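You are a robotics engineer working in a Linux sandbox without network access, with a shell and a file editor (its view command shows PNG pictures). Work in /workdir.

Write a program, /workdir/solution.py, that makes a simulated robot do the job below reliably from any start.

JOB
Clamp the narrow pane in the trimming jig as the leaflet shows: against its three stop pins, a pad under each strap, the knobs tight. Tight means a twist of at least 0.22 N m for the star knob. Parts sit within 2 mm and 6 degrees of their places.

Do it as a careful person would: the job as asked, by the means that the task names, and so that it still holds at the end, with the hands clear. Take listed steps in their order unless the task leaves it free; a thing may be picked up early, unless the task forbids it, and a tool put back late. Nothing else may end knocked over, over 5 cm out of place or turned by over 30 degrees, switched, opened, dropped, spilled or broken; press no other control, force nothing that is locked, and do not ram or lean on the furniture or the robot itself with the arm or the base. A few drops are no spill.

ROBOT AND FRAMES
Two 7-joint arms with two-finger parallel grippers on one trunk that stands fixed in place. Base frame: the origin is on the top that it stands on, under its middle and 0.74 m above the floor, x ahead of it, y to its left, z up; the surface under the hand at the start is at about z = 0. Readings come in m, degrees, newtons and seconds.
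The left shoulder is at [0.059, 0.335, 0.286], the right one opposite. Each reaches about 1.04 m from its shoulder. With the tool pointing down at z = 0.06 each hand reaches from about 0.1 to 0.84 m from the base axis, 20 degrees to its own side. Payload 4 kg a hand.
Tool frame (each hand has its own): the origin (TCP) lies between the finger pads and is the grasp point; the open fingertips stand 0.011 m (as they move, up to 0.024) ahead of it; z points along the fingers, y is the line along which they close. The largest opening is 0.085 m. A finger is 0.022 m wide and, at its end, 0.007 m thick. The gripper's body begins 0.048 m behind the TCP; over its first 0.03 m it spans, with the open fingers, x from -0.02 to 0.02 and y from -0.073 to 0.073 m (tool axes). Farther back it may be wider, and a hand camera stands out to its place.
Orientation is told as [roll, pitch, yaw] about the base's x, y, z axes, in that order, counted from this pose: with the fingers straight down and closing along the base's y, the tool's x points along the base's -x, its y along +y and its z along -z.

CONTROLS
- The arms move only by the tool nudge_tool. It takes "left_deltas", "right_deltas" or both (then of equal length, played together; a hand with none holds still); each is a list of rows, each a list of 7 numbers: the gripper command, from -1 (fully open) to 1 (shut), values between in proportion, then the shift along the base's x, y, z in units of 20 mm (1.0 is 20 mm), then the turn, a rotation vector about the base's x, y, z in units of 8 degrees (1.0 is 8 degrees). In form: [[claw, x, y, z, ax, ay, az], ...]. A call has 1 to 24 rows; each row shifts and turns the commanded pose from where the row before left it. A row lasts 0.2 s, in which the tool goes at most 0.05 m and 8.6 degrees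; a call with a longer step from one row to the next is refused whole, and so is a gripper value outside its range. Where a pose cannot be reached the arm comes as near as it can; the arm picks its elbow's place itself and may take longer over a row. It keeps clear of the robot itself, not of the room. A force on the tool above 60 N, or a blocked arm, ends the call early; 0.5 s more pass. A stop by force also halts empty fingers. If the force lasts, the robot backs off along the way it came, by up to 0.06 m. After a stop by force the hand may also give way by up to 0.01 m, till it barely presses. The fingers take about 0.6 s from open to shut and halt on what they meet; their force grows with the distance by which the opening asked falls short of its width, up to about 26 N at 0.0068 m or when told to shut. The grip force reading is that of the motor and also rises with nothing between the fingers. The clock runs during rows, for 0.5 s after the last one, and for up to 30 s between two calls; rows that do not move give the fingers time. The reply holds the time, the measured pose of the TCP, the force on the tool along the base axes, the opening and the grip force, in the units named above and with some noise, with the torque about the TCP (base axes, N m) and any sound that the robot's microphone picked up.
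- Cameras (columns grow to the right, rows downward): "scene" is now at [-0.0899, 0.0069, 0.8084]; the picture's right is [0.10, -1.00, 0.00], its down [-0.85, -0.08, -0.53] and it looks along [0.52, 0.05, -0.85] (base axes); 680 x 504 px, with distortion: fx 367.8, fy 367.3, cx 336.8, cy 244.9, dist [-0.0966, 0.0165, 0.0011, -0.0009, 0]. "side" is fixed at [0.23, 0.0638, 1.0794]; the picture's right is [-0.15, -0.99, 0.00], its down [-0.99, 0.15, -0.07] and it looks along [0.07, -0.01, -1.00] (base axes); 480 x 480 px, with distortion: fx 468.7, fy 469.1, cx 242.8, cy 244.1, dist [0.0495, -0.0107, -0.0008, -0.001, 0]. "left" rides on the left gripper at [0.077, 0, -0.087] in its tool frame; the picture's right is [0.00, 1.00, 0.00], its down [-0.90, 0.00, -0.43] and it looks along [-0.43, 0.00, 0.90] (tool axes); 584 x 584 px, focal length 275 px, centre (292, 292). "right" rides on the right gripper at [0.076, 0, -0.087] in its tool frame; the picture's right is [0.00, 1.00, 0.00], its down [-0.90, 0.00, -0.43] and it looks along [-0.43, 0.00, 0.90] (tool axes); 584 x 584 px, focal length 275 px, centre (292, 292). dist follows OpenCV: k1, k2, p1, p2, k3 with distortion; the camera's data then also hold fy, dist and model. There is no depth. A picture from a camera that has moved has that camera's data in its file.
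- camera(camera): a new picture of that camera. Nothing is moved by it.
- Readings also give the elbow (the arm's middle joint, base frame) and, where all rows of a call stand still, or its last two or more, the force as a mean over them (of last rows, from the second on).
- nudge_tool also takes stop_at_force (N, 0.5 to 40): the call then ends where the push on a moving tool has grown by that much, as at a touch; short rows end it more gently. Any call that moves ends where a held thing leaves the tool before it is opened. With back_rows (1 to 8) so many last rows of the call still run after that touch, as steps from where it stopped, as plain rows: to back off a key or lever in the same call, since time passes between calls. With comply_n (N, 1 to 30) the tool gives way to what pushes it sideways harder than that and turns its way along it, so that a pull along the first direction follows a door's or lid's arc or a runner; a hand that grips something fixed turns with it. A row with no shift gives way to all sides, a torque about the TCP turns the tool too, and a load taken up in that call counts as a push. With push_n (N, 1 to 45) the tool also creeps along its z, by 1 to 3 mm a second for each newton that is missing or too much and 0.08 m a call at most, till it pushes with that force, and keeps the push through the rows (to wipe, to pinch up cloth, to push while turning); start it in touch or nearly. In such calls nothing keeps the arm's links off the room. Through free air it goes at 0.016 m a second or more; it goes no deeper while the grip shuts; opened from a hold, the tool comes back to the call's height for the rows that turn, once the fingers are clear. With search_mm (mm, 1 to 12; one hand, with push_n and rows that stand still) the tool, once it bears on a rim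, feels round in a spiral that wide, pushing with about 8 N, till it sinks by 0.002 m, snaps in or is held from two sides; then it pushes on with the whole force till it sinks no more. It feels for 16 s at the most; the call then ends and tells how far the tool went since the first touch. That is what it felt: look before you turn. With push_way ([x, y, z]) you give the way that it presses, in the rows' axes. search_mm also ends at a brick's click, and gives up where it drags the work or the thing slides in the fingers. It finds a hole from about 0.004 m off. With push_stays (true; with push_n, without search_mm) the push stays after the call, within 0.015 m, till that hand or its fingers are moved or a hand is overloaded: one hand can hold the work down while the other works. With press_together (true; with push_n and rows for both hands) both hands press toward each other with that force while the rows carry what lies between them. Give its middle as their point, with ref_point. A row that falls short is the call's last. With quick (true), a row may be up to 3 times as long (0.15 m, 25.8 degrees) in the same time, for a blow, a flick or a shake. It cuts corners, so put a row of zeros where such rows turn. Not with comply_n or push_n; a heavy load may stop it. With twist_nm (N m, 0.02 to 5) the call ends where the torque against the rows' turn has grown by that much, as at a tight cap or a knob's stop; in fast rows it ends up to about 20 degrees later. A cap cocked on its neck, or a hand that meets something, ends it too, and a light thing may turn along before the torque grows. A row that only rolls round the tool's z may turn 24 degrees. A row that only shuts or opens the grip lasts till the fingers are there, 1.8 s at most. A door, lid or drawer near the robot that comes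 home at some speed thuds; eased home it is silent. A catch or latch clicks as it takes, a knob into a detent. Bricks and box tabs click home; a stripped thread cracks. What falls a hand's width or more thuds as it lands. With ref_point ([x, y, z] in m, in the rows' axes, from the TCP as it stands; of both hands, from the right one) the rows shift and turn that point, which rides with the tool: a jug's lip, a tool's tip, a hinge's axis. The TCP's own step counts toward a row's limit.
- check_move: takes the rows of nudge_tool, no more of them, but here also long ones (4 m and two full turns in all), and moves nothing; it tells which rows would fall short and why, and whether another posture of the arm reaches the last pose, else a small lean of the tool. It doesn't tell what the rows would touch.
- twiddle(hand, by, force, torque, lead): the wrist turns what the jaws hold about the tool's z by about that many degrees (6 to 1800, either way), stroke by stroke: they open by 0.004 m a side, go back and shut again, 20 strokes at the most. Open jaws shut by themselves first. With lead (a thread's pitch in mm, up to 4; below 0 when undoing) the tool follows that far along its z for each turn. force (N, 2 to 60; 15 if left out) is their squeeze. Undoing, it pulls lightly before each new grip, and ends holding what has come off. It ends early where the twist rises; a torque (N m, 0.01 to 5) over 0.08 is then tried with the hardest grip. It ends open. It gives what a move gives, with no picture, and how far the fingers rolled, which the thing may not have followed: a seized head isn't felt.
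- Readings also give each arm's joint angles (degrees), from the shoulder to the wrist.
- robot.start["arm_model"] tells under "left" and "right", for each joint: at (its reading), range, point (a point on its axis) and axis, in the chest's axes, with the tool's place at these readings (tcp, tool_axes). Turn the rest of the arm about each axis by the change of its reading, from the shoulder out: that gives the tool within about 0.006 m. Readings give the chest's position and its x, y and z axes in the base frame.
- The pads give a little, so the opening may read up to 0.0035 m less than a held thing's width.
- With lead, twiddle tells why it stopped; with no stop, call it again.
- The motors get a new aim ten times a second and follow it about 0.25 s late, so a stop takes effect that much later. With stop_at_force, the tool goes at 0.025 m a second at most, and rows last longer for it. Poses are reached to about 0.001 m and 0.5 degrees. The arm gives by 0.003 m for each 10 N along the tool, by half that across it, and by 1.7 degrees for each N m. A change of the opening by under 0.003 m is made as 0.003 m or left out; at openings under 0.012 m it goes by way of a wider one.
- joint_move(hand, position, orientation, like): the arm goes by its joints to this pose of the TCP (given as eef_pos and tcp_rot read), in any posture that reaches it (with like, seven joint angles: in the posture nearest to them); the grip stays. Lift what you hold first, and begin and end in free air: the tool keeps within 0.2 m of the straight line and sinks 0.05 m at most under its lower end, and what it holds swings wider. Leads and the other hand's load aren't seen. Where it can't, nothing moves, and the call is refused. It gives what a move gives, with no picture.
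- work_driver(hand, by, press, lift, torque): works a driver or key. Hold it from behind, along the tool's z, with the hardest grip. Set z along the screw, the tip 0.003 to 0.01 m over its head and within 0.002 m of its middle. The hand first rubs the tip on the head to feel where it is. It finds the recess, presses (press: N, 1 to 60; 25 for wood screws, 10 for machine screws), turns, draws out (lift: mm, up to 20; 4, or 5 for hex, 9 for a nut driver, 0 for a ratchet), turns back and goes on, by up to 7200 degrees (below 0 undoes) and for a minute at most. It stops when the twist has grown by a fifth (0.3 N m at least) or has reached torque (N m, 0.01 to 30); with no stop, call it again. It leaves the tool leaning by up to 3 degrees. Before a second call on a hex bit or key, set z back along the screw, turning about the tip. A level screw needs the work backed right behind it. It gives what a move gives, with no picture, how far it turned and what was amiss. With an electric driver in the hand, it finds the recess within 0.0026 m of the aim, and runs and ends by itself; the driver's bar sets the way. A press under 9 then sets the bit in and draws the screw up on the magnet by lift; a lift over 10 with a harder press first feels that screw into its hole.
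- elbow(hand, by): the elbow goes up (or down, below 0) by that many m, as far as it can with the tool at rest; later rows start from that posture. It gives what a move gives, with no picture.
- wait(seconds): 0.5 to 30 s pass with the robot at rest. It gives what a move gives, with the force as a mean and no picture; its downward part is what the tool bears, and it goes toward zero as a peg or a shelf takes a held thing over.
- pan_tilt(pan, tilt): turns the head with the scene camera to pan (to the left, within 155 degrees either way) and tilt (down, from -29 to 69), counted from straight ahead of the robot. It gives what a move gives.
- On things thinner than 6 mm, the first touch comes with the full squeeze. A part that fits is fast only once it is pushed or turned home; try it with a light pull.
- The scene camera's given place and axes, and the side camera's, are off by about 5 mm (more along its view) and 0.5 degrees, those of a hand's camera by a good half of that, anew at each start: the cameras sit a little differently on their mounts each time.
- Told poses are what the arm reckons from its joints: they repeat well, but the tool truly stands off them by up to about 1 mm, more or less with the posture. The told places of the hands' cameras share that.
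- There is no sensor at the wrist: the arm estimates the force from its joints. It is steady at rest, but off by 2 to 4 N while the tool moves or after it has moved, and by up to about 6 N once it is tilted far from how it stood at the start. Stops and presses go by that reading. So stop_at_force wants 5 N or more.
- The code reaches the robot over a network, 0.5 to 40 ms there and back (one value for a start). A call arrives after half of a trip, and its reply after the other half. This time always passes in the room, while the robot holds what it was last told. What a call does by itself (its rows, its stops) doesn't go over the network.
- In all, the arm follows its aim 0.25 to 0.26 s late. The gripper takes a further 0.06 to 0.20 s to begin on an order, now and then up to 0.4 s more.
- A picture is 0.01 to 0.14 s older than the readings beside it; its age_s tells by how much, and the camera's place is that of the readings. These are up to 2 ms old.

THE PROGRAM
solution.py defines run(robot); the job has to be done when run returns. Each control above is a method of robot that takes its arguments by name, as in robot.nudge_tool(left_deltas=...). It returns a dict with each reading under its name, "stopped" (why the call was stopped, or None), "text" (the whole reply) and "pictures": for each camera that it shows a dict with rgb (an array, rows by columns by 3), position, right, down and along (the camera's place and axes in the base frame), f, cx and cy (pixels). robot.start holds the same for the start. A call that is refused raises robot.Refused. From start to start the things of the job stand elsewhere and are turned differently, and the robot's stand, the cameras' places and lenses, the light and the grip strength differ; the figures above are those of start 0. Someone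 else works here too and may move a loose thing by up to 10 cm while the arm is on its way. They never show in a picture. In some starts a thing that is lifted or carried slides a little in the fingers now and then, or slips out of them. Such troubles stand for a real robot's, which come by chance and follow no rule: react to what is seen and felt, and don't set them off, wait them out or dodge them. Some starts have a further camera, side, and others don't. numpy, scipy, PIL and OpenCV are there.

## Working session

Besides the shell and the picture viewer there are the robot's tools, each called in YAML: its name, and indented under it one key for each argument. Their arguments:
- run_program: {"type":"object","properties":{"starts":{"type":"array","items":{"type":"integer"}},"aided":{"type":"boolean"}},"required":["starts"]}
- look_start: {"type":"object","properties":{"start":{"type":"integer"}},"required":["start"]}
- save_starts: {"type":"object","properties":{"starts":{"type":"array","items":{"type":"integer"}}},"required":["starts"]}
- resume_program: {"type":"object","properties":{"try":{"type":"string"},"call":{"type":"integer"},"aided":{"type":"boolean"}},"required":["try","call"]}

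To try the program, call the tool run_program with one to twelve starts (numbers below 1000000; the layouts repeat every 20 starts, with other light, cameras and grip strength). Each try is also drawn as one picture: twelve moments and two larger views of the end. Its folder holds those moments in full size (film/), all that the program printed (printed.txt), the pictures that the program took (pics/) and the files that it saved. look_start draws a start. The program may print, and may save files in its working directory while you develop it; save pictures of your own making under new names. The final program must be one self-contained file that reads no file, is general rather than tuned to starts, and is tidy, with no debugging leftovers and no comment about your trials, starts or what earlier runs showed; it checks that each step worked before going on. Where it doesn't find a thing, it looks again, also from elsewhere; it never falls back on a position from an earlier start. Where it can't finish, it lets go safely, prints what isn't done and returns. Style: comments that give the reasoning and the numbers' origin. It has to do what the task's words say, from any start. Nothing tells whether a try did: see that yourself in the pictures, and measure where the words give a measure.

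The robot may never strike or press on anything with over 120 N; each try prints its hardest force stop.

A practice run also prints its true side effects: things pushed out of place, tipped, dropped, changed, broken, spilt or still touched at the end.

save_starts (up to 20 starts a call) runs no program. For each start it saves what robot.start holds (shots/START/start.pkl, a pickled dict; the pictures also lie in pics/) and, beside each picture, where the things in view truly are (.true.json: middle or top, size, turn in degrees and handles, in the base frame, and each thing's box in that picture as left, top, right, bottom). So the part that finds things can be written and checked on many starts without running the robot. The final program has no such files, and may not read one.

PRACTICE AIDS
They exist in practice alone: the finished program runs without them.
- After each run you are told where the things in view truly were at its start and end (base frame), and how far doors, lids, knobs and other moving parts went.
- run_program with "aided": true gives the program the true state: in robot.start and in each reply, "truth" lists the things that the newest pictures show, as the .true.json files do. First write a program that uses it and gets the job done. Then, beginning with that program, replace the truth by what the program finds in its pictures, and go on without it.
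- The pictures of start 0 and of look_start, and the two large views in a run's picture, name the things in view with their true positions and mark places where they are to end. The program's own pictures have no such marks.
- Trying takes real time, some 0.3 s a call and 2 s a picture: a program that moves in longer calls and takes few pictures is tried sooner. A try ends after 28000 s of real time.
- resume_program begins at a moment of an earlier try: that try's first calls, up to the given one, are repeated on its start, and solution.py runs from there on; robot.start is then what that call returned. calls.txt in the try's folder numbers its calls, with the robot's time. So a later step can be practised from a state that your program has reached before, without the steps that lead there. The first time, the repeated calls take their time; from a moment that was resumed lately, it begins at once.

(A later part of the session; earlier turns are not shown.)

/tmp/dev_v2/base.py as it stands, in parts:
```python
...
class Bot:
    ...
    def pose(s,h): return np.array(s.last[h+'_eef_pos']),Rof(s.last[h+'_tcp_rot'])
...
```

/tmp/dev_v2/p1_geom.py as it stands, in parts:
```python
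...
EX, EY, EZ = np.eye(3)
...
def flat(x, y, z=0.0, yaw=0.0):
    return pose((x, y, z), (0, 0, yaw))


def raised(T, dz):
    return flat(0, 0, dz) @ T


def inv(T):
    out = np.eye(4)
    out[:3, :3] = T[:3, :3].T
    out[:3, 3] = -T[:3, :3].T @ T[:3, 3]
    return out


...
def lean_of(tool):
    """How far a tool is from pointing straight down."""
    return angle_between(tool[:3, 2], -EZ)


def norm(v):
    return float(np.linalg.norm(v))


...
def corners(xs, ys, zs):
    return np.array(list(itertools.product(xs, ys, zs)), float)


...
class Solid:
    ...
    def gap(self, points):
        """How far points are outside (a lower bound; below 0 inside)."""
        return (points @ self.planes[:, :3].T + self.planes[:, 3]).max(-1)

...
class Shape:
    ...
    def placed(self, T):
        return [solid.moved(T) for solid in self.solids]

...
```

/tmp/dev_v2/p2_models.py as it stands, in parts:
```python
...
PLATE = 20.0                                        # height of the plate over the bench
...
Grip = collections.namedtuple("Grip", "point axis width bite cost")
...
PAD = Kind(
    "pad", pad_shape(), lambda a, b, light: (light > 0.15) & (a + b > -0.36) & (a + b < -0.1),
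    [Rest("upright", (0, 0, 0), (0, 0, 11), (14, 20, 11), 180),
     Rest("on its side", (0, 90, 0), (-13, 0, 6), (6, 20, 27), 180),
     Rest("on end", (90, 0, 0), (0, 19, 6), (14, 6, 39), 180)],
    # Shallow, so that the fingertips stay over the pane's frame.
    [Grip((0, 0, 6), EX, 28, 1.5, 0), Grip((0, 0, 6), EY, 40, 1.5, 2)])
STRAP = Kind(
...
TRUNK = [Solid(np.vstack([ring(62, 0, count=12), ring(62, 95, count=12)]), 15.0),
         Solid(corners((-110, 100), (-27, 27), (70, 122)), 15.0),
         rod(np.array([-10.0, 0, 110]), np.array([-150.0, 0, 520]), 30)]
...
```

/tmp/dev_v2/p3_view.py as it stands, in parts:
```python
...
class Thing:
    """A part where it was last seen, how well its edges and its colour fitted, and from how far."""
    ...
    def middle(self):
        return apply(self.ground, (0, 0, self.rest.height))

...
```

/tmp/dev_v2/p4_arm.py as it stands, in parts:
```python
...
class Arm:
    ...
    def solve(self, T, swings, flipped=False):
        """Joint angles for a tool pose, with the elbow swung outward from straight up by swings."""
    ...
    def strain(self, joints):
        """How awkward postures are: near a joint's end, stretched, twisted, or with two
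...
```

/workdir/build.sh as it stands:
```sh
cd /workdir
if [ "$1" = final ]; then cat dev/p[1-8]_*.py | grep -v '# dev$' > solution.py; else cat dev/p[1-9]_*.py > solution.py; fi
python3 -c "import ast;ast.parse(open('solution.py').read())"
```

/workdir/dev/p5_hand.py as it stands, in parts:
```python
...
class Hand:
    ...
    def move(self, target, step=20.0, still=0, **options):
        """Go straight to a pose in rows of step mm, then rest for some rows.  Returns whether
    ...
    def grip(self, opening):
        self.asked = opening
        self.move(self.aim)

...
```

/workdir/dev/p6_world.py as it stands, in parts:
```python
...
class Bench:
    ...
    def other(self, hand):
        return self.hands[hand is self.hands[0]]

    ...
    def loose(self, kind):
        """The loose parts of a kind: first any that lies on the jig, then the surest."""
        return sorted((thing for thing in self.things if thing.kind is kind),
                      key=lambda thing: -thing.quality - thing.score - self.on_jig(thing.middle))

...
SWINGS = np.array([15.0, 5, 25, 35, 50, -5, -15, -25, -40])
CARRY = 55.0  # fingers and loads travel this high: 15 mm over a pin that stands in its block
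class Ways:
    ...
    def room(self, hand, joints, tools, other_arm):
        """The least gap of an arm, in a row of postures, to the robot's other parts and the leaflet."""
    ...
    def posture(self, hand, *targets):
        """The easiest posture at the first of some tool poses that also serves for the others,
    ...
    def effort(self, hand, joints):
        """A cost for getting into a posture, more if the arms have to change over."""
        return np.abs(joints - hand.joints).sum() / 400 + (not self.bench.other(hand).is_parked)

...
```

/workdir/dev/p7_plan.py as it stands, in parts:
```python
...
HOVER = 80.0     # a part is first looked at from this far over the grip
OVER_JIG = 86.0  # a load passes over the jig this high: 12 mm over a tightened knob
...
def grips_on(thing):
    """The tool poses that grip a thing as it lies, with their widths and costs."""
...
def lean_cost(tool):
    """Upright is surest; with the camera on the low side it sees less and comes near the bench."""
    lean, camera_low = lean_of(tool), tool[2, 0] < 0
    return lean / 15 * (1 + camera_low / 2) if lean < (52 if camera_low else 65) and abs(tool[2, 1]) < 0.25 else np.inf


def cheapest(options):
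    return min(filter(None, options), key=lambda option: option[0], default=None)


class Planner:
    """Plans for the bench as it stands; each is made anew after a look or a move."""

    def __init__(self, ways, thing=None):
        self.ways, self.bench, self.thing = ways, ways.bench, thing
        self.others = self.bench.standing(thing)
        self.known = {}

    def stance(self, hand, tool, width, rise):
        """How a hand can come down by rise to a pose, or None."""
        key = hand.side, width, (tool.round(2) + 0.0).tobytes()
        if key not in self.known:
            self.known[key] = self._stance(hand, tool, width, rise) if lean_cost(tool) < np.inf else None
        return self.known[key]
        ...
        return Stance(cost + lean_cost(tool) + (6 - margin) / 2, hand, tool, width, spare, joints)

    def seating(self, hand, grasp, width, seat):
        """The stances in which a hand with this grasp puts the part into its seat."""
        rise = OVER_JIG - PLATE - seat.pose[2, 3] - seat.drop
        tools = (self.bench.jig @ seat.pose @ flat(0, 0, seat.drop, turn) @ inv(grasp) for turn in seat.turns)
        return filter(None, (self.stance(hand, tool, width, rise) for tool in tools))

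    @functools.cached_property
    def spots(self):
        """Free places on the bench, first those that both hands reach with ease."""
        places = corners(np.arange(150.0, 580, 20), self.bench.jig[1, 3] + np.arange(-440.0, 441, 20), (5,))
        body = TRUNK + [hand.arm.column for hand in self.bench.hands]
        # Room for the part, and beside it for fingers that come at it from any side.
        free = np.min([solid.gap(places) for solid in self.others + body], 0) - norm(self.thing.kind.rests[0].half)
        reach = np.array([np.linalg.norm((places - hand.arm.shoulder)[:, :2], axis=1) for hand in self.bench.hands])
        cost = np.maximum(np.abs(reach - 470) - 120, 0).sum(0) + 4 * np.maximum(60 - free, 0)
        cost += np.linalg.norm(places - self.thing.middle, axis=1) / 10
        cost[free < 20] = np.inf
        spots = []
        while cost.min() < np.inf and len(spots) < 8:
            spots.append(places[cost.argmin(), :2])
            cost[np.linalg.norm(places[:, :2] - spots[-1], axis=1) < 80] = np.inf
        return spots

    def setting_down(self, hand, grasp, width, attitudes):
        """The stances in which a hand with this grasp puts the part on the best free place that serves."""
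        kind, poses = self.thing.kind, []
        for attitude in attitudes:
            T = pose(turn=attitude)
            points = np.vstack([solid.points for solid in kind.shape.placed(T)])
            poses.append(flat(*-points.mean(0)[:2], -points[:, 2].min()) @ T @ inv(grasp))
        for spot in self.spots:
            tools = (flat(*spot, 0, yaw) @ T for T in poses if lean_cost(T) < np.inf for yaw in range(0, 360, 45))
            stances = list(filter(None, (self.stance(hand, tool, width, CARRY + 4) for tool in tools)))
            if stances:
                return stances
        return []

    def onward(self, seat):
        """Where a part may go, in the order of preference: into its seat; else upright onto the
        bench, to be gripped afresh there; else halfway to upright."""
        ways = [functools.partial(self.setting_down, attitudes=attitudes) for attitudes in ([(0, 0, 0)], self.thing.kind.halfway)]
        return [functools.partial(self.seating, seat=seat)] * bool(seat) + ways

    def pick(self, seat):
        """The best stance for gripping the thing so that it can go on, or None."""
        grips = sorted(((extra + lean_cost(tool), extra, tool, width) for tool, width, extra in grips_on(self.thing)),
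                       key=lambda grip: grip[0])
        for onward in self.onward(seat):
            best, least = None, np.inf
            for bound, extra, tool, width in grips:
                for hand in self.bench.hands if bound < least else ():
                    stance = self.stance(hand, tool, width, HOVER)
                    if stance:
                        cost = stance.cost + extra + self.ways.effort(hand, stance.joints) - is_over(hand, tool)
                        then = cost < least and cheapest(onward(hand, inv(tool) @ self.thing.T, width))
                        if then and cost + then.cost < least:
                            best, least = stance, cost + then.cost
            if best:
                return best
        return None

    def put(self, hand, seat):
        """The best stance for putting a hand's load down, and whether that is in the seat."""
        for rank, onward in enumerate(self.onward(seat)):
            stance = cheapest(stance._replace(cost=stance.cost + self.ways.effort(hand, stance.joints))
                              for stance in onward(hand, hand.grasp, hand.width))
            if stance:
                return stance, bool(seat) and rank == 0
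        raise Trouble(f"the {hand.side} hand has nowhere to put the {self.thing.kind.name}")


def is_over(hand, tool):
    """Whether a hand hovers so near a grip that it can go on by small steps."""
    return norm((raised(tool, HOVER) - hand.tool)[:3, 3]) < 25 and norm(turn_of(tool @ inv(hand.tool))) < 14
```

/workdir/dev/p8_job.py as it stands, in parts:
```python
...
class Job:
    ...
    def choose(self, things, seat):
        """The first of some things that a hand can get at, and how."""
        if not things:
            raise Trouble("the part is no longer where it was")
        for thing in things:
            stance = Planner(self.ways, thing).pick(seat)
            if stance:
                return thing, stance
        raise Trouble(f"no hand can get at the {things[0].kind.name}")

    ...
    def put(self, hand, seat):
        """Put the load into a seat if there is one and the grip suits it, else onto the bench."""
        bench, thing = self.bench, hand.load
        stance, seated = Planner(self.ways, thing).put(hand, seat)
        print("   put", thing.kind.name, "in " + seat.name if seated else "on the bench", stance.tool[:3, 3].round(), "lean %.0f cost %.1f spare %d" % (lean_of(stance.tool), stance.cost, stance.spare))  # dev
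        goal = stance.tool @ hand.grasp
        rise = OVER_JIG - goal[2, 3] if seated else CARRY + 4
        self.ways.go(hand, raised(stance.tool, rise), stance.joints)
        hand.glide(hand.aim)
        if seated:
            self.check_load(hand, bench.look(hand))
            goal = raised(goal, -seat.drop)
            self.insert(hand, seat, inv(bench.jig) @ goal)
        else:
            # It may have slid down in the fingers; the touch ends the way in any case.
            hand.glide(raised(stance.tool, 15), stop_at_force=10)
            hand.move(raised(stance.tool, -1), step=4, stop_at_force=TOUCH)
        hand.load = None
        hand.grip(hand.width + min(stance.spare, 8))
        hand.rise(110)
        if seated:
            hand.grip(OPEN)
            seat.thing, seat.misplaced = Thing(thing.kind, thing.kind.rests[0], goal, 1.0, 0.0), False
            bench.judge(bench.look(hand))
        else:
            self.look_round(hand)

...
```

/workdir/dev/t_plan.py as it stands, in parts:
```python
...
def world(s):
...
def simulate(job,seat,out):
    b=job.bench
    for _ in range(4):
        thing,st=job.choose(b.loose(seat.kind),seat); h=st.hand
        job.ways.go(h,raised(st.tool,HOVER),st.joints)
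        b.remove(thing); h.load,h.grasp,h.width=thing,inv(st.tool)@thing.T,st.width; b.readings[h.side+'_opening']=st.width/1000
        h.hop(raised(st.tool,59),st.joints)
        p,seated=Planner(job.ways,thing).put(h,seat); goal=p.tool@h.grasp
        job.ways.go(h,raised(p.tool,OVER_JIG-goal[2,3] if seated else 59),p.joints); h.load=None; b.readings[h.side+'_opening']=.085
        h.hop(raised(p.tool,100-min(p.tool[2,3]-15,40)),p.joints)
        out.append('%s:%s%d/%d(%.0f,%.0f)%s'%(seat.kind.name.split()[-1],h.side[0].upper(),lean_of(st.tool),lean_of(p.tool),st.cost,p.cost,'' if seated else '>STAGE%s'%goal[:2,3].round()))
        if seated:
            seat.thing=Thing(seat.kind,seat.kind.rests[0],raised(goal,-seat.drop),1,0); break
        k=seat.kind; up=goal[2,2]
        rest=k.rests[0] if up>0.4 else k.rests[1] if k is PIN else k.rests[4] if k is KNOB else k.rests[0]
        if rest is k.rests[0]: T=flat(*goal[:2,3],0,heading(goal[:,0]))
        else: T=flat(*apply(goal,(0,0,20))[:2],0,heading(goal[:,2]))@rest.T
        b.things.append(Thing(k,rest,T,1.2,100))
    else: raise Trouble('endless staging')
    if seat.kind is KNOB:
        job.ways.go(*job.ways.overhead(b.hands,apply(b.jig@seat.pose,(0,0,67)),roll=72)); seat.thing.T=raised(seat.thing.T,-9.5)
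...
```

```bash
cd /workdir; python3 - <<'E'
p='/workdir/dev/p7_plan.py'; s=open(p).read()
s=s.replace("return lean / 15 * (1 + camera_low / 2)","return lean / 10 * (1 + camera_low / 2)")
a=s.index("    @functools.cached_property\n    def spots"); b=s.index("    def put(self")
s=s[:a]+'''    @functools.cached_property
    def spots(self):
        """Free places on the bench from which a hand can take the part to its seat, first those
        that both hands reach with ease."""
        kind, hands = self.thing.kind, self.bench.hands
        places = corners(np.arange(200.0, 580, 20), self.bench.jig[1, 3] + np.arange(-440.0, 441, 20), (5,))
        # Room for the part, and beside it for fingers that come at it from any side.
        solids = self.others + TRUNK + [hand.arm.column for hand in hands]
        free = np.min([solid.gap(places) for solid in solids], 0) - norm(kind.rests[0].half)
        reach = np.array([np.linalg.norm((places - hand.arm.shoulder)[:, :2], axis=1) for hand in hands])
        cost = np.maximum(np.abs(reach - 470) - 120, 0).sum(0) + 4 * np.maximum(60 - free, 0)
        cost += np.linalg.norm(places - self.thing.middle, axis=1) / 10
        cost[free < 20] = np.inf
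        spots = []
        while cost.min() < np.inf and len(spots) < 5:
            spot = places[cost.argmin(), :2]
            cost[np.linalg.norm(places[:, :2] - spot, axis=1) < 80] = np.inf
            there = Thing(kind, kind.rests[0], flat(*spot) @ kind.rests[0].T, 1.0, 0.0)
            if not self.seat or self.best_grip(there, self.seating, 0):
                spots.append(spot)
        return spots

    def setting_down(self, hand, grasp, width, attitudes):
        """The stances in which a hand with this grasp puts the part on the best free place that serves."""
        poses = []
        for attitude in attitudes:
            T = pose(turn=attitude)
            points = np.vstack([solid.points for solid in self.thing.kind.shape.placed(T)])
            poses.append(flat(*-points.mean(0)[:2], -points[:, 2].min()) @ T @ inv(grasp))
        poses = [T for T in poses if lean_cost(T) < np.inf]
        for spot in self.spots if poses else ():
            tools = (flat(*spot, 0, yaw) @ T for T in poses for yaw in range(0, 360, 45))
            stances = list(filter(None, (self.stance(hand, tool, width, CARRY + 4) for tool in tools)))
            if stances:
                return stances
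        return []

    def onward(self):
        """Where the part may go, in the order of preference: into its seat; else upright onto the
        bench, to be gripped afresh there; else halfway to upright."""
        return [self.seating] + [functools.partial(self.setting_down, attitudes=attitudes)
                                 for attitudes in ([(0, 0, 0)], self.thing.kind.halfway)]

    def best_grip(self, thing, onward, most=90):
        """The best stance, of those that lean no more than most, for a thing that is to go on in one way."""
        best, least = None, np.inf
        for tool, width, extra in sorted(grips_on(thing), key=lambda grip: grip[2] + lean_cost(grip[0])):
            for hand in self.bench.hands if extra + lean_cost(tool) < least and lean_of(tool) < most + 1 else ():
                stance = self.stance(hand, tool, width, HOVER)
                if stance:
                    cost = stance.cost + extra + self.ways.effort(hand, stance.joints) - is_over(hand, tool)
                    then = cost < least and cheapest(onward(hand, inv(tool) @ thing.T, width))
                    if then and cost + then.cost < least:
                        best, least = stance, cost + then.cost
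        return best

    def pick(self):
        """The best stance for gripping the thing so that it can go on, or None."""
        return next(filter(None, (self.best_grip(self.thing, onward) for onward in self.onward())), None)

'''+s[b:]
s=s.replace('''    def put(self, hand, seat):''','''    def put(self, hand):''')
s=s.replace("for rank, onward in enumerate(self.onward(seat)):","for onward in self.onward():")
s=s.replace("return stance, bool(seat) and rank == 0","return stance, onward == self.seating")
s=s.replace('''    """Plans for the bench as it stands; each is made anew after a look or a move."""

    def __init__(self, ways, thing=None):
        self.ways, self.bench, self.thing = ways, ways.bench, thing
''','''    """Plans how a thing gets to a seat (with none, out of the way), for the bench as it stands now."""

    def __init__(self, ways, thing, seat):
        self.ways, self.bench, self.thing, self.seat = ways, ways.bench, thing, seat
''')
s=s.replace('''    def seating(self, hand, grasp, width, seat):
        """The stances in which a hand with this grasp puts the part into its seat."""
        rise = OVER_JIG - PLATE - seat.pose[2, 3] - seat.drop
        tools = (self.bench.jig @ seat.pose @ flat(0, 0, seat.drop, turn) @ inv(grasp) for turn in seat.turns)
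        return filter(None, (self.stance(hand, tool, width, rise) for tool in tools))
''','''    def seating(self, hand, grasp, width):
        """The stances in which a hand with this grasp puts the part into its seat."""
        goals = [self.bench.jig @ self.seat.pose @ flat(0, 0, self.seat.drop, turn) for turn in self.seat.turns] if self.seat else []
        return filter(None, (self.stance(hand, goal @ inv(grasp), width, OVER_JIG - goal[2, 3]) for goal in goals))
''')
open(p,'w').write(s)
p='/workdir/dev/p8_job.py'; s=open(p).read()
s=s.replace("Planner(self.ways, thing).pick(seat)","Planner(self.ways, thing, seat).pick()").replace("Planner(self.ways, thing).put(hand, seat)","Planner(self.ways, thing, seat).put(hand)")
open(p,'w').write(s)
p='/workdir/dev/t_plan.py'; s=open(p).read()
s=s.replace("Planner(job.ways,thing).put(h,seat)","Planner(job.ways,thing,seat).put(h)")
open(p,'w').write(s)
E
(timeout 550 python3 dev/t_plan.py 0 1 2 3 4 5 6 7 8 9 > /tmp/a.txt 2>&1 & timeout 550 python3 dev/t_plan.py 10 11 12 13 14 15 16 17 18 19 > /tmp/b.txt 2>&1; wait); cat /tmp/a.txt /tmp/b.txt
```

```text
0 [355. 100.] 8s 101 pin:L0/0(2,1) pin:L0/0(0,1) pin:L0/0(1,1) pane:R0/0(1,0) pad:R14/14(1,4) pad:L0/0(0,1) strap:L0/0(0,0) strap:L0/0(0,0) knob:L0/0(0,1) knob:L0/0(0,0)
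1 [305.  50.] 13s 119 pin:R0/0(0,1) pin:R0/0(1,1) pin:R0/0(1,1) pane:R0/0(0,1) pad:L14/14(2,4) pad:R14/14(5,3) strap:R0/0(1,0) strap:L0/0(0,1) knob:L14/14(5,3) knob:L14/14(1,2)
2 [355.   0.] 7s 112 pin:L0/0(2,1) pin:L0/0(0,1) pin:L0/0(1,1) pane:R0/0(2,1) pad:R14/14(3,4) pad:L0/0(0,1) strap:L0/0(0,1) strap:L0/0(0,0) knob:R0/0(2,1) knob:R0/0(0,0)
3 [355.   0.] 7s 107 pin:L0/0(2,1) pin:L0/0(0,1) pin:L0/0(0,0) pane:R0/0(0,1) pad:R14/14(2,4) pad:L0/0(0,1) strap:L0/0(0,1) strap:L0/0(0,0) knob:L14/14(3,3) knob:R0/0(0,0)
4 [355.   0.] 7s 103 pin:L0/0(0,1) pin:L0/0(0,1) pin:L44/45(8,9) pane:R0/0(0,1) pad:R14/14(2,4) pad:L0/0(0,1) strap:L0/0(0,0) strap:L0/0(0,0) knob:L0/0(0,0) knob:L0/0(0,0)
5 [ 355. -150.] 5s 96 pin:L0/0(1,1) pin:L0/0(1,1) pin:L0/0(0,1) pane:L0/0(1,1) pad:R29/29(4,7) pad:R0/0(0,2) strap:R0/0(0,1) strap:R0/0(0,0) knob:R0/0(2,0) knob:R0/0(0,0)
6 [355. 100.] 8s 104 pin:L0/0(0,1) pin:L0/0(0,1) pin:L0/0(0,1) pane:R14/14(1,2) pad:R14/14(2,5) pad:R0/0(0,1) strap:R0/0(0,0) strap:R0/0(1,0) knob:L14/14(5,3) knob:L0/0(0,0)
7 [355.   0.] 8s 123 pin:L0/0(1,1) pin:L0/0(1,1) pin:L0/0(0,0) pane:R0/0(2,1) pad:R29/29(5,6) pad:L0/0(0,1) strap:L0/0(0,0) strap:R0/0(0,1) knob:L14/14(4,2) knob:R0/0(0,0)
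8 [ 305. -200.] 7s 90 pin:L0/0(0,1) pin:L0/0(1,1) pin:L0/0(0,1) pane:L0/0(2,0)>STAGE[220.  40.] pane:L0/0(0,1) pad:R29/29(5,7) !!no hand can get at the pad strap:R0/0(1,1) strap:R0/0(0,1) knob:R0/0(0,0) knob:R0/0(0,1)
9 [355.   0.] 5s 105 pin:L0/0(0,1) pin:L0/0(0,1) pin:R0/0(0,1) pane:R0/0(0,1) pad:R14/14(2,4) pad:R0/0(1,1) strap:R0/0(0,1) strap:R0/0(0,1) knob:L0/0(1,0) knob:L0/0(0,0)
10 [355.   0.] 7s 109 pin:L0/0(1,1) pin:L0/0(0,1) pin:L0/0(0,1) pane:R0/0(0,1) pad:L14/14(4,4) pad:L14/14(3,4) strap:L0/0(0,0) strap:L0/0(0,0) knob:L14/14(2,2) knob:R0/0(0,0)
11 [355.   0.] 7s 99 pin:L0/0(0,1) pin:L0/0(0,1) pin:L0/0(0,1) pane:R0/0(0,1) pad:R14/14(2,4) pad:R0/0(0,1) strap:R0/0(1,0) strap:R0/0(0,0) knob:R14/14(3,2) knob:R0/0(0,0)
12 [355.   0.] 8s 110 pin:L0/0(0,1) pin:L0/0(0,0) pin:L0/0(0,1) pane:R0/0(0,1) pad:R14/14(3,4) pad:L0/0(1,1) strap:L0/0(0,1) strap:L0/0(0,0) knob:L14/14(1,2) knob:R0/0(0,0)
13 [ 305. -200.] 6s 88 pin:L0/0(0,1) pin:L0/0(0,1) pin:L0/0(0,1) pane:L14/14(4,3) pad:L29/29(5,8) pad:R0/0(1,3) strap:R0/0(0,1) strap:R0/0(1,1) knob:R14/14(3,2) knob:R0/0(0,1)
14 [355.   0.] 7s 109 pin:L0/0(1,1) pin:L0/0(0,1) pin:L0/0(0,0) pane:R0/0(0,1) pad:L14/14(1,5) pad:L0/0(0,1) strap:L0/0(0,1) strap:L0/0(0,0) knob:L0/0(1,1) knob:R0/0(1,0)
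15 [ 355. -100.] 7s 125 pin:L0/0(1,1) pin:R0/0(0,1) pin:R0/0(0,1) pane:R0/0(0,1) pad:L14/14(1,4) pad:R0/0(0,1) strap:R14/14(4,2) strap:R0/0(0,0) knob:L0/0(1,0) knob:R0/0(0,0)
16 [355.   0.] 11s 115 pin:R0/0(0,1) pin:L0/0(0,1) pin:L0/0(0,1) pane:R0/0(0,0) pad:R14/14(2,4) pad:L14/14(3,3) strap:L0/0(0,0) !!no hand can get at the strap knob:L0/0(0,0) knob:R0/0(0,0)
17 [ 355. -100.] 8s 124 pin:L0/0(0,1) pin:L0/0(0,1) pin:L0/0(1,0) pane:L29/29(6,4)>STAGE[240. 180.] pane:R0/0(0,1) pad:L14/14(2,4) pad:L14/14(1,3) strap:R0/0(0,0) strap:R0/0(0,0) knob:L0/0(2,0) knob:R14/14(2,2)
18 [355. 100.] 7s 103 pin:L0/0(0,1) pin:L0/0(0,1) pin:L0/0(2,1) pane:R0/0(1,0) pad:R14/14(4,4) pad:L0/0(0,1) strap:L0/0(0,0) strap:L0/0(1,0) knob:L14/14(3,3) knob:L0/0(0,1)
19 [ 355. -250.] 6s 91 pin:L0/0(0,1) pin:L0/0(0,1) pin:L0/0(0,1) pane:L0/0(0,1) pad:R29/29(5,7) pad:R14/14(3,3) strap:R0/0(0,0) strap:R0/0(0,1) knob:R14/14(3,2) knob:R0/0(0,0)
```

```bash
cd /workdir; python3 - <<'E'
p='/workdir/dev/p2_models.py'; s=open(p).read()
s=s.replace('''    # Shallow, so that the fingertips stay over the pane's frame.
    [Grip((0, 0, 6), EX, 28, 1.5, 0), Grip((0, 0, 6), EY, 40, 1.5, 2)])''','''    # Shallow, so that the fingertips stay over the pane's frame; off the middle, they miss the pins.
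    [Grip((0, y, 6), EX, 28, 1.5, abs(y) / 30) for y in (0, -9, 9)] + [Grip((0, 0, 6), EY, 40, 1.5, 2)])''')
open(p,'w').write(s)
E
cat > /tmp/t.py <<'E'
exec(open('/workdir/dev/t_plan.py').read().split("if __name__=='__main__':\n  for s in map(int,sys.argv[1:])")[0])
job,b=world(8)
th=[t for t in b.loose(PAD) if t.middle[1]<-400][0]
P=Planner(job.ways,th,b.seats[4])
for T,w,e in grips_on(th):
  if e!=0 and w==28: continue
  for h in b.hands:
    sets=np.vstack([h.arm.solve(T,SWINGS,f) for f in (0,1)]); st=h.arm.strain(sets); j=sets[st.argmin()]
    if st.min()<50 or h.side=='right': print(h.side,w,round(lean_of(T)),T[2,0]>0,T[:2,2].round(1),round(st.min(),1),j.round(),round(job.ways.room(h,j[None],T[None],b.other(h).parked)),round(job.ways.posture(h,raised(T,80),T)[1],1))
E
python3 /tmp/t.py
```

```text
right 28 0 False [ 0. -0.] inf [-57.  35. -25. 165. 140.  22.  51.] -15 inf
right 28 15 True [-0.2  0.1] inf [-54.  34. -27. 150.  50.  22. 137.] 5 inf
left 28 15 False [ 0.2 -0.1] 2.5 [ 87.  78.  -5.  20.  19.  76. 111.] -85 inf
right 28 15 False [ 0.2 -0.1] inf [-67.  55. -15. 180. 176.  67.  39.] -43 inf
right 28 30 True [-0.5  0.2] 1.5 [-58.  45. -37. 136.  37.  44. 144.] 36 2.1
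left 28 30 False [ 0.5 -0.2] 0.1 [ 87.  74. -26.  39.  59.  69.  88.] -64 inf
right 28 30 False [ 0.5 -0.2] inf [-150.   77.  -15.  180. -168.   61.  116.] -51 inf
right 28 45 True [-0.7  0.3] 0.1 [-59.  59. -42. 123.  35.  65. 144.] 65 0.7
right 28 60 True [-0.8  0.3] 0.0 [-62.  76. -50. 111.  36.  86. 137.] 70 0.6
right 28 0 False [-0.  0.] inf [ -57.   35.  -25.  165.  140.   22. -129.] 19 inf
left 28 15 True [ 0.2 -0.1] 2.5 [ 87.  78.  -5.  20.  19.  76. -69.] -85 inf
right 28 15 True [ 0.2 -0.1] inf [ -67.   55.  -15.  180.  176.   67. -141.] -28 inf
right 28 15 False [-0.2  0.1] inf [-54.  34. -27. 150.  50.  22. -43.] 42 inf
left 28 30 True [ 0.5 -0.2] 0.1 [ 98.  73.  16.  39.  16.  60. -79.] -54 inf
right 28 30 True [ 0.5 -0.2] inf [-150.   77.  -15.  180. -168.   61.  -64.] -50 inf
right 28 30 False [-0.5  0.2] 1.5 [  5.  53.  53. 136. -41.  47.  61.] 61 1.5
left 28 45 True [ 0.7 -0.3] 0.0 [  94.   74.  -16.   47.   68.   66. -108.] -47 inf
right 28 45 True [ 0.7 -0.3] inf [ 175.   88.  -14.  172. -176.   37.  -26.] -47 inf
left 28 60 True [ 0.8 -0.3] 0.0 [ 102.   79.   -5.   49.   74.   68. -121.] -47 inf
right 28 60 True [ 0.8 -0.3] inf [162.  79. -13. 154.   1.   6. 165.] -47 inf
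right 40 0 False [0. 0.] inf [-57.  36. -24. 165. 142.  23. 140.] 12 inf
left 40 15 True [-0.1 -0.2] 0.1 [ 74.  70. -16.  40.   8.  58.  31.] 9 inf
right 40 15 True [-0.1 -0.2] inf [-19.  40. -22. 166. 120.  33. 122.] 9 inf
right 40 15 False [0.1 0.2] inf [ -86.   35.  -26.  156.   74.    3. -124.] 22 inf
left 40 30 True [-0.2 -0.5] 0.0 [ 68.  63. -17.  63.  -8.  31.  47.] 9 inf
right 40 30 True [-0.2 -0.5] inf [  5.  46. -21. 159.  87.  35. 130.] 9 inf
right 40 30 False [0.2 0.5] inf [-98.  42. -23. 146.  -6.  20. -30.] 29 inf
left 40 45 True [-0.3 -0.7] 0.0 [ 68.  62.  -6.  78. -78.  25. 113.] 9 inf
right 40 45 True [-0.3 -0.7] inf [ 19.  54. -18. 148.  61.  43. 143.] 9 inf
left 40 60 True [-0.3 -0.8] 1.8 [  64.   66.   -5.   85. -113.   40.  152.] 13 inf
right 40 60 True [-0.3 -0.8] 1.5 [  69.   73.   39.  136.  -17.   36. -129.] 13 inf
right 40 0 False [-0. -0.] inf [-57.  36. -24. 165. 142.  23. -40.] 12 inf
right 40 15 True [0.1 0.2] inf [-86.  35. -26. 156.  74.   3.  56.] 22 inf
left 40 15 False [-0.1 -0.2] 0.1 [  77.   70.   -5.   40.   -4.   58. -144.] 9 inf
right 40 15 False [-0.1 -0.2] inf [-19.  40. -22. 166. 120.  33. -58.] 9 inf
right 40 30 True [0.2 0.5] inf [-98.  42. -23. 146.  -6.  20. 150.] 29 inf
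left 40 30 False [-0.2 -0.5] 0.0 [  68.   63.  -17.   63.   -8.   31. -133.] 9 inf
right 40 30 False [-0.2 -0.5] inf [  5.  46. -21. 159.  87.  35. -50.] 9 inf
right 40 45 True [0.3 0.7] 1.1 [-111.   54.  -31.  134.    6.   37.  143.] 38 1.6
right 40 60 True [0.3 0.8] 0.1 [-118.   68.  -36.  122.   11.   54.  140.] 38 0.8
```

```bash
cd /workdir; (timeout 550 python3 dev/t_plan.py 0 1 2 3 4 5 6 7 8 9 > /tmp/a.txt 2>&1 & timeout 550 python3 dev/t_plan.py 10 11 12 13 14 15 16 17 18 19 > /tmp/b.txt 2>&1; wait); cat /tmp/a.txt /tmp/b.txt; sh build.sh
```

```text
0 [355. 100.] 8s 101 pin:L0/0(2,1) pin:L0/0(0,1) pin:L0/0(1,1) pane:R0/0(1,0) pad:R0/0(0,2) pad:L0/0(0,2) strap:L0/0(0,0) strap:L0/0(0,0) knob:L0/0(0,1) knob:L0/0(0,0)
1 [305.  50.] 10s 106 pin:R0/0(0,1) pin:R0/0(1,1) pin:R0/0(1,1) pane:R0/0(0,1) pad:R14/14(5,2)>STAGE[ 340. -130.] pad:R0/0(0,2) pad:L0/0(0,1) strap:L0/0(0,0) strap:L0/0(0,1) knob:L14/14(5,3) knob:L14/14(1,2)
2 [355.   0.] 7s 111 pin:L0/0(2,1) pin:L0/0(0,1) pin:L0/0(1,1) pane:R0/0(2,1) pad:L0/0(0,2) pad:L0/0(0,2) strap:L0/0(0,1) strap:L0/0(0,0) knob:R0/0(2,1) knob:R0/0(0,0)
3 [355.   0.] 8s 107 pin:L0/0(2,1) pin:L0/0(0,1) pin:L0/0(0,0) pane:R0/0(0,1) pad:R0/0(0,3) pad:L0/0(0,2) strap:L0/0(0,1) strap:L0/0(0,0) knob:L14/14(3,3) knob:R0/0(0,0)
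4 [355.   0.] 8s 103 pin:L0/0(0,1) pin:L0/0(0,1) pin:L44/45(8,9) pane:R0/0(0,1) pad:R0/0(1,3) pad:L0/0(0,2) strap:L0/0(0,0) strap:L0/0(0,0) knob:L0/0(0,0) knob:L0/0(0,0)
5 [ 355. -150.] 5s 93 pin:L0/0(1,1) pin:L0/0(1,1) pin:L0/0(0,1) pane:L0/0(1,1) pad:L0/0(1,3) pad:R0/0(0,2) strap:R0/0(0,1) strap:R0/0(0,0) knob:R0/0(2,0) knob:R0/0(0,0)
6 [355. 100.] 8s 104 pin:L0/0(0,1) pin:L0/0(0,1) pin:L0/0(0,1) pane:R14/14(1,2) pad:R0/0(0,3) pad:R0/0(0,2) strap:R0/0(0,0) strap:R0/0(1,0) knob:L14/14(5,3) knob:L0/0(0,0)
7 [355.   0.] 8s 124 pin:L0/0(1,1) pin:L0/0(1,1) pin:L0/0(0,0) pane:R0/0(2,1) pad:R14/14(4,4) pad:L0/0(0,2) strap:L0/0(0,0) strap:R0/0(0,1) knob:L14/14(4,2) knob:R0/0(0,0)
8 [ 305. -200.] 7s 97 pin:L0/0(0,1) pin:L0/0(1,1) pin:L0/0(0,1) pane:L0/0(2,0)>STAGE[220.  40.] pane:L0/0(0,1) pad:R44/44(9,8) pad:R29/29(5,7) strap:R0/0(1,1) strap:R0/0(0,1) knob:R0/0(0,0) knob:R0/0(0,1)
9 [355.   0.] 7s 118 pin:L0/0(0,1) pin:L0/0(0,1) pin:R0/0(0,1) pane:R0/0(0,1) pad:L0/0(0,2) pad:R0/0(1,2) strap:R0/0(0,1) strap:R0/0(0,1) knob:L0/0(1,0) knob:L0/0(0,0)
10 [355.   0.] 8s 110 pin:L0/0(1,1) pin:L0/0(0,1) pin:L0/0(0,1) pane:R0/0(0,1) pad:L0/0(2,2) pad:L0/0(3,2) strap:L0/0(0,0) strap:L0/0(0,0) knob:L14/14(2,2) knob:R0/0(0,0)
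11 [355.   0.] 8s 123 pin:L0/0(0,1) pin:L0/0(0,1) pin:L0/0(0,1) pane:R0/0(0,1) pad:L0/0(0,2) pad:L0/0(0,2) strap:L0/0(1,1) strap:R0/0(0,0) knob:L14/14(2,2) knob:R0/0(0,0)
12 [355.   0.] 7s 110 pin:L0/0(0,1) pin:L0/0(0,0) pin:L0/0(0,1) pane:R0/0(0,1) pad:L0/0(0,3) pad:L0/0(0,3) strap:L0/0(0,1) strap:L0/0(0,0) knob:L14/14(1,2) knob:R0/0(0,0)
13 [ 305. -200.] 6s 87 pin:L0/0(0,1) pin:L0/0(0,1) pin:L0/0(0,1) pane:L14/14(4,3) pad:L14/14(4,4) pad:R0/0(2,4) strap:R0/0(0,1) strap:R0/0(1,1) knob:R14/14(3,2) knob:R0/0(0,1)
14 [355.   0.] 7s 109 pin:L0/0(1,1) pin:L0/0(0,1) pin:L0/0(0,0) pane:R0/0(0,1) pad:L0/0(0,2) pad:L0/0(0,2) strap:L0/0(0,1) strap:L0/0(0,0) knob:L0/0(1,1) knob:R0/0(1,0)
15 [ 355. -100.] 7s 125 pin:L0/0(1,1) pin:R0/0(0,1) pin:R0/0(0,1) pane:R0/0(0,1) pad:L0/0(0,3) pad:R0/0(0,2) strap:R14/14(4,2) strap:R0/0(0,0) knob:L0/0(1,0) knob:R0/0(0,0)
16 [355.   0.] 9s 115 pin:R0/0(0,1) pin:L0/0(0,1) pin:L0/0(0,1) pane:R0/0(0,0) pad:L0/0(0,2) pad:L14/14(3,3) strap:L0/0(0,0) !!no hand can get at the strap knob:L0/0(0,0) knob:R0/0(0,0)
17 [ 355. -100.] 9s 124 pin:L0/0(0,1) pin:L0/0(0,1) pin:L0/0(1,0) pane:L29/29(6,4)>STAGE[240. 180.] pane:R0/0(0,1) pad:L0/0(0,3) pad:L0/0(3,2) strap:R0/0(0,0) strap:R0/0(0,0) knob:L0/0(2,0) knob:R14/14(2,2)
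18 [355. 100.] 8s 103 pin:L0/0(0,1) pin:L0/0(0,1) pin:L0/0(2,1) pane:R0/0(1,0) pad:R0/0(2,2) pad:L0/0(0,2) strap:L0/0(0,0) strap:L0/0(1,0) knob:L14/14(3,3) knob:L0/0(0,1)
19 [ 355. -250.] 7s 90 pin:L0/0(0,1) pin:L0/0(0,1) pin:L0/0(0,1) pane:L0/0(0,1) pad:L0/0(5,2) pad:R14/14(3,3) strap:R0/0(0,0) strap:R0/0(0,1) knob:R14/14(3,2) knob:R0/0(0,0)
```

run_program:
  starts: [4,8]

```text
start 4: the program ran to its end; ended at 732 s after 480 calls; force stops 0; side effects: none; picture: runs/007_start4/film.png
truly, at the start (base frame, m): stop pin middle [0.489, 0.353, 0.017], turned 87.0 degrees; stop pin middle [0.48, 0.219, 0.017], turned 86.0 degrees; stop pin middle [0.42, 0.162, 0.009], turned -175.0 degrees; narrow framed pane middle [0.276, 0.31, 0.005], turned -84.0 degrees; plywood pad middle [0.217, -0.059, 0.006], turned -28.0 degrees; short clamp strap middle [0.339, -0.195, 0.006], turned -67.0 degrees; plywood pad middle [0.31, -0.285, 0.006], turned 109.0 degrees; short clamp strap middle [0.473, -0.201, 0.006], turned -83.0 degrees; star knob middle [0.216, -0.216, 0.011], turned 149.0 degrees; star knob middle [0.381, -0.28, 0.011], turned 31.0 degrees; pin block middle [0.405, 0.27, 0.01], turned -90.0 degrees; leaflet middle [0.678, 0.079, 0.133], turned -85.0 degrees
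truly, at the end (base frame, m): stop pin middle [0.318, -0.05, 0.037], turned -149.0 degrees; stop pin middle [0.318, 0.05, 0.023], turned 58.0 degrees; stop pin middle [0.355, 0.085, 0.023], turned 16.0 degrees; narrow framed pane middle [0.354, 0.001, 0.025], turned -90.0 degrees; plywood pad middle [0.355, -0.045, 0.034], turned -90.0 degrees; short clamp strap middle [0.393, -0.046, 0.046], turned -90.0 degrees; plywood pad middle [0.355, 0.045, 0.034], turned 89.0 degrees; short clamp strap middle [0.393, 0.045, 0.046], turned -90.0 degrees; star knob middle [0.216, -0.216, 0.011], turned 149.0 degrees; star knob middle [0.399, 0.045, 0.071], turned 60.0 degrees
ft star knob t=707
      [pic 99 call 462]
      things: pin block [406. 270.  19.] 0.46/0.84; star knob [ 216. -217.   18.] 0.83/0.85
      jig [ 0.1   0.1  -0.19] 0.27 0.84
      judge end stop pin [ 0.1  0.5 -0. ] 0.0 q0.92 off 0.23 
      judge left stop pin [-0.3 -0.1 -0. ] -30.0 q0.87 off 0.15 
      judge right stop pin [-0.5 -0.2 -0. ] 0.0 q0.86 off 0.30 
      judge pane [-0.7  0.7 -0. ] 0.0 q0.82 off 0.00 
      judge left pad [ 0.3 -0.1  0. ] -0.7 q0.90 off 0.26 
      judge right pad [-0.2 -0.1  0. ] -0.3 q0.96 off 0.13 
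      judge left strap [ 0.5 -0.2  0. ] 0.2 q0.80 off 0.29 
      judge right strap [ 0.2 -0.9  0. ] -0.4 q0.82 off 0.44 
      judge left star knob [-0.4  0.3  0.2] 0.1 q0.94 off 0.25 
== left star knob t=710
      hop right [400.  44. 128.] 0 [ 34.  39. -23.  89.  17.  56.  72.] off 1.0 710.9
      [pic 100 call 465]
      jig [-0.02 -0.28 -0.17] 0.27 0.85
      gauge [-0.01  0.01] 40.12 0.9
Trouble: the right arm fell short of [399.  44.  92.].
== left star knob t=713
      [pic 101 call 469]
      things: pin block [406. 270.  19.] 0.46/0.84; star knob [ 216. -217.   18.] 0.83/0.85
      jig [0.19 0.18 0.1 ] 0.29 0.84
      judge end stop pin [ 0.1  0.5 -0. ] 0.0 q0.91 off 0.25 
      judge left stop pin [-0.3 -0.1 -0. ] -30.0 q0.89 off 0.15 
      judge right stop pin [-0.5 -0.2 -0. ] 0.0 q0.83 off 0.27 
      judge pane [-0.7  0.8 -0. ] -0.0 q0.84 off 0.00 
      judge left pad [ 0.3 -0.1  0. ] -0.6 q0.87 off 0.28 
      judge right pad [-0.2 -0.1  0. ] -0.2 q0.94 off 0.17 
      judge left strap [ 0.5 -0.1  0. ] 0.2 q0.78 off 0.26 
      judge right strap [ 0.3 -0.9  0. ] -0.4 q0.80 off 0.46 
      judge left star knob [-0.5  0.5  0.4] 0.1 q0.94 off 0.32 
== left star knob t=715
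      hop right [400.  44. 128.] 0 [ 34.  39. -23.  89.  17.  56.  72.] off 1.0 716.8
      [pic 102 call 472]
      jig [ 0.35 -0.23 -0.09] 0.29 0.86
      gauge [-0.    0.01] 40.12 0.91
Trouble: the right arm fell short of [400.  44.  92.].
      hop right [378. -97. 188.] 0 [ 10.  23. -36. 107.  16.  56.  73.] off 1.0 722.8
      hop right [ 356. -239.  225.] 0 [-12.   7. -33. 116.   5.  57.  73.] off 3.0 724.4
      hop right [ 334. -380.  262.] 0 [-89.  -4. -76. 116.  -4.  65.  73.] off 8.0 728.4
      hop right [ 312. -521.  299.] 0 [-92.   4. -59. 106.   4.  72.  73.] off 3.0 730.1
      hop right [ 290. -662.  336.] 0 [-88.  16. -44.  87.  11.  82.  73.] off 2.0 731.7
Not done: left star knob (not tight), right star knob.
real 714 cpu 99

start 8: the program ran to its end; ended at 631 s after 430 calls; force stops 0; side effects: none; picture: runs/007_start8/film.png
truly, at the start (base frame, m): stop pin middle [0.268, 0.037, 0.017], turned -120.0 degrees; stop pin middle [0.259, 0.118, 0.017], turned -124.0 degrees; stop pin middle [0.442, 0.073, 0.017], turned 52.0 degrees; narrow framed pane middle [0.152, 0.072, 0.005], turned -47.0 degrees; plywood pad middle [0.138, -0.29, 0.006], turned -177.0 degrees; short clamp strap middle [0.373, -0.403, 0.006], turned 1.0 degrees; plywood pad middle [0.16, -0.422, 0.006], turned -23.0 degrees; short clamp strap middle [0.47, -0.527, 0.006], turned 179.0 degrees; star knob middle [0.261, -0.633, 0.011], turned 106.0 degrees; star knob middle [0.358, -0.558, 0.011], turned 171.0 degrees; leaflet middle [0.6, -0.221, 0.133], turned -93.0 degrees; pin block middle [0.355, 0.07, 0.01], turned -90.0 degrees; tape measure middle [0.675, -0.68, 0.033], turned -115.0 degrees
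truly, at the end (base frame, m): stop pin middle [0.269, -0.15, 0.023], turned -120.0 degrees; stop pin middle [0.305, -0.115, 0.023], turned -152.0 degrees; stop pin middle [0.268, -0.25, 0.023], turned 22.0 degrees; narrow framed pane middle [0.305, -0.2, 0.025], turned -90.0 degrees; plywood pad middle [0.305, -0.154, 0.034], turned -90.0 degrees; short clamp strap middle [0.342, -0.245, 0.046], turned -90.0 degrees; plywood pad middle [0.306, -0.245, 0.034], turned 90.0 degrees; short clamp strap middle [0.342, -0.155, 0.046], turned -90.0 degrees; star knob middle [0.261, -0.633, 0.011], turned 106.0 degrees; star knob middle [0.349, -0.155, 0.071], turned -120.0 degrees
9.84 0.91
Trouble: the right arm fell short of [ 348. -155.   92.].
== left star knob t=608
      [pic 88 call 413]
      things: pin block [354.  71.  19.] 0.75/0.88; star knob [ 260. -633.   18.] 0.85/0.90
      jig [-0.16 -0.59  0.06] -0.2 0.87
      judge end stop pin [0.  0.2 0. ] -30.0 q0.84 off 0.12 
      judge left stop pin [0.  0.2 0. ] -0.0 q0.97 off 0.09 
      judge right stop pin [-0.2  0.4 -0. ] -30.0 q0.95 off 0.22 
      judge pane [ 0.1 -0.2 -0. ] 0.1 q0.86 off 0.55 
      judge left pad [-0.3  0.8  0. ] 179.7 q0.97 off 0.66 
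      judge right pad [0.7 0.2 0. ] 179.3 q0.98 off 0.56 
      judge left strap [-0.3 -0.3  0. ] 0.1 q0.82 off 0.20 
      judge right strap [-0.2 -0.5  0. ] -0.3 q0.84 off 0.27 
      judge left star knob [-0.3  0.5 -0. ] -0.3 q0.95 off 0.29 
== left star knob t=610
      hop right [ 348. -154.  128.] 0 [  3.  23. -37. 121.  21.  42.  72.] off 1.0 611.8
      [pic 89 call 416]
      jig [-0.21 -0.27 -0.02] -0.21 0.89
      gauge [0.01 0.02] 39.88 0.9
Trouble: the right arm fell short of [ 348. -155.   92.].
== left star knob t=614
      [pic 90 call 420]
      things: pin block [354.  71.  19.] 0.75/0.88; star knob [ 260. -633.   18.] 0.85/0.90
      jig [-0.01 -0.7  -0.03] -0.22 0.87
      judge end stop pin [-0.   0.4  0. ] -30.0 q0.87 off 0.19 
      judge left stop pin [0.  0.2 0. ] -0.0 q0.97 off 0.10 
      judge right stop pin [-0.3  0.4 -0. ] -30.0 q0.95 off 0.23 
      judge pane [ 0.1 -0.3 -0. ] 0.2 q0.86 off 0.63 
      judge left pad [-0.3  0.8  0. ] 179.8 q0.97 off 0.66 
      judge right pad [0.7 0.2 0. ] 179.3 q0.98 off 0.53 
      judge left strap [-0.3 -0.3  0. ] 0.1 q0.82 off 0.20 
      judge right strap [-0.2 -0.6  0. ] -0.4 q0.83 off 0.30 
      judge left star knob [-0.3  0.5 -0.2] -0.2 q0.95 off 0.26 
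== left star knob t=616
      hop right [ 348. -154.  128.] 0 [  3.  23. -37. 121.  21.  42.  72.] off 1.0 617.8
      [pic 91 call 423]
      jig [-0.01 -0.58  0.28] -0.2 0.87
      gauge [0.01 0.02] 39.93 0.91
Trouble: the right arm fell short of [ 348. -155.   92.].
      hop right [ 334. -281.  197.] 0 [-26.   6. -40. 124.   5.  51.  75.] off 2.0 624.0
      hop right [ 319. -408.  243.] 0 [-100.   -4.  -80.  120.   -4.   61.   74.] off 9.0 627.5
      hop right [ 305. -535.  290.] 0 [-87.   5. -50. 107.   4.  70.  74.] off 2.0 629.5
      hop right [ 290. -662.  336.] 0 [-88.  16. -44.  87.  11.  82.  73.] off 4.0 631.1
Not done: left star knob (not tight), right star knob.
real 615 cpu 68
```

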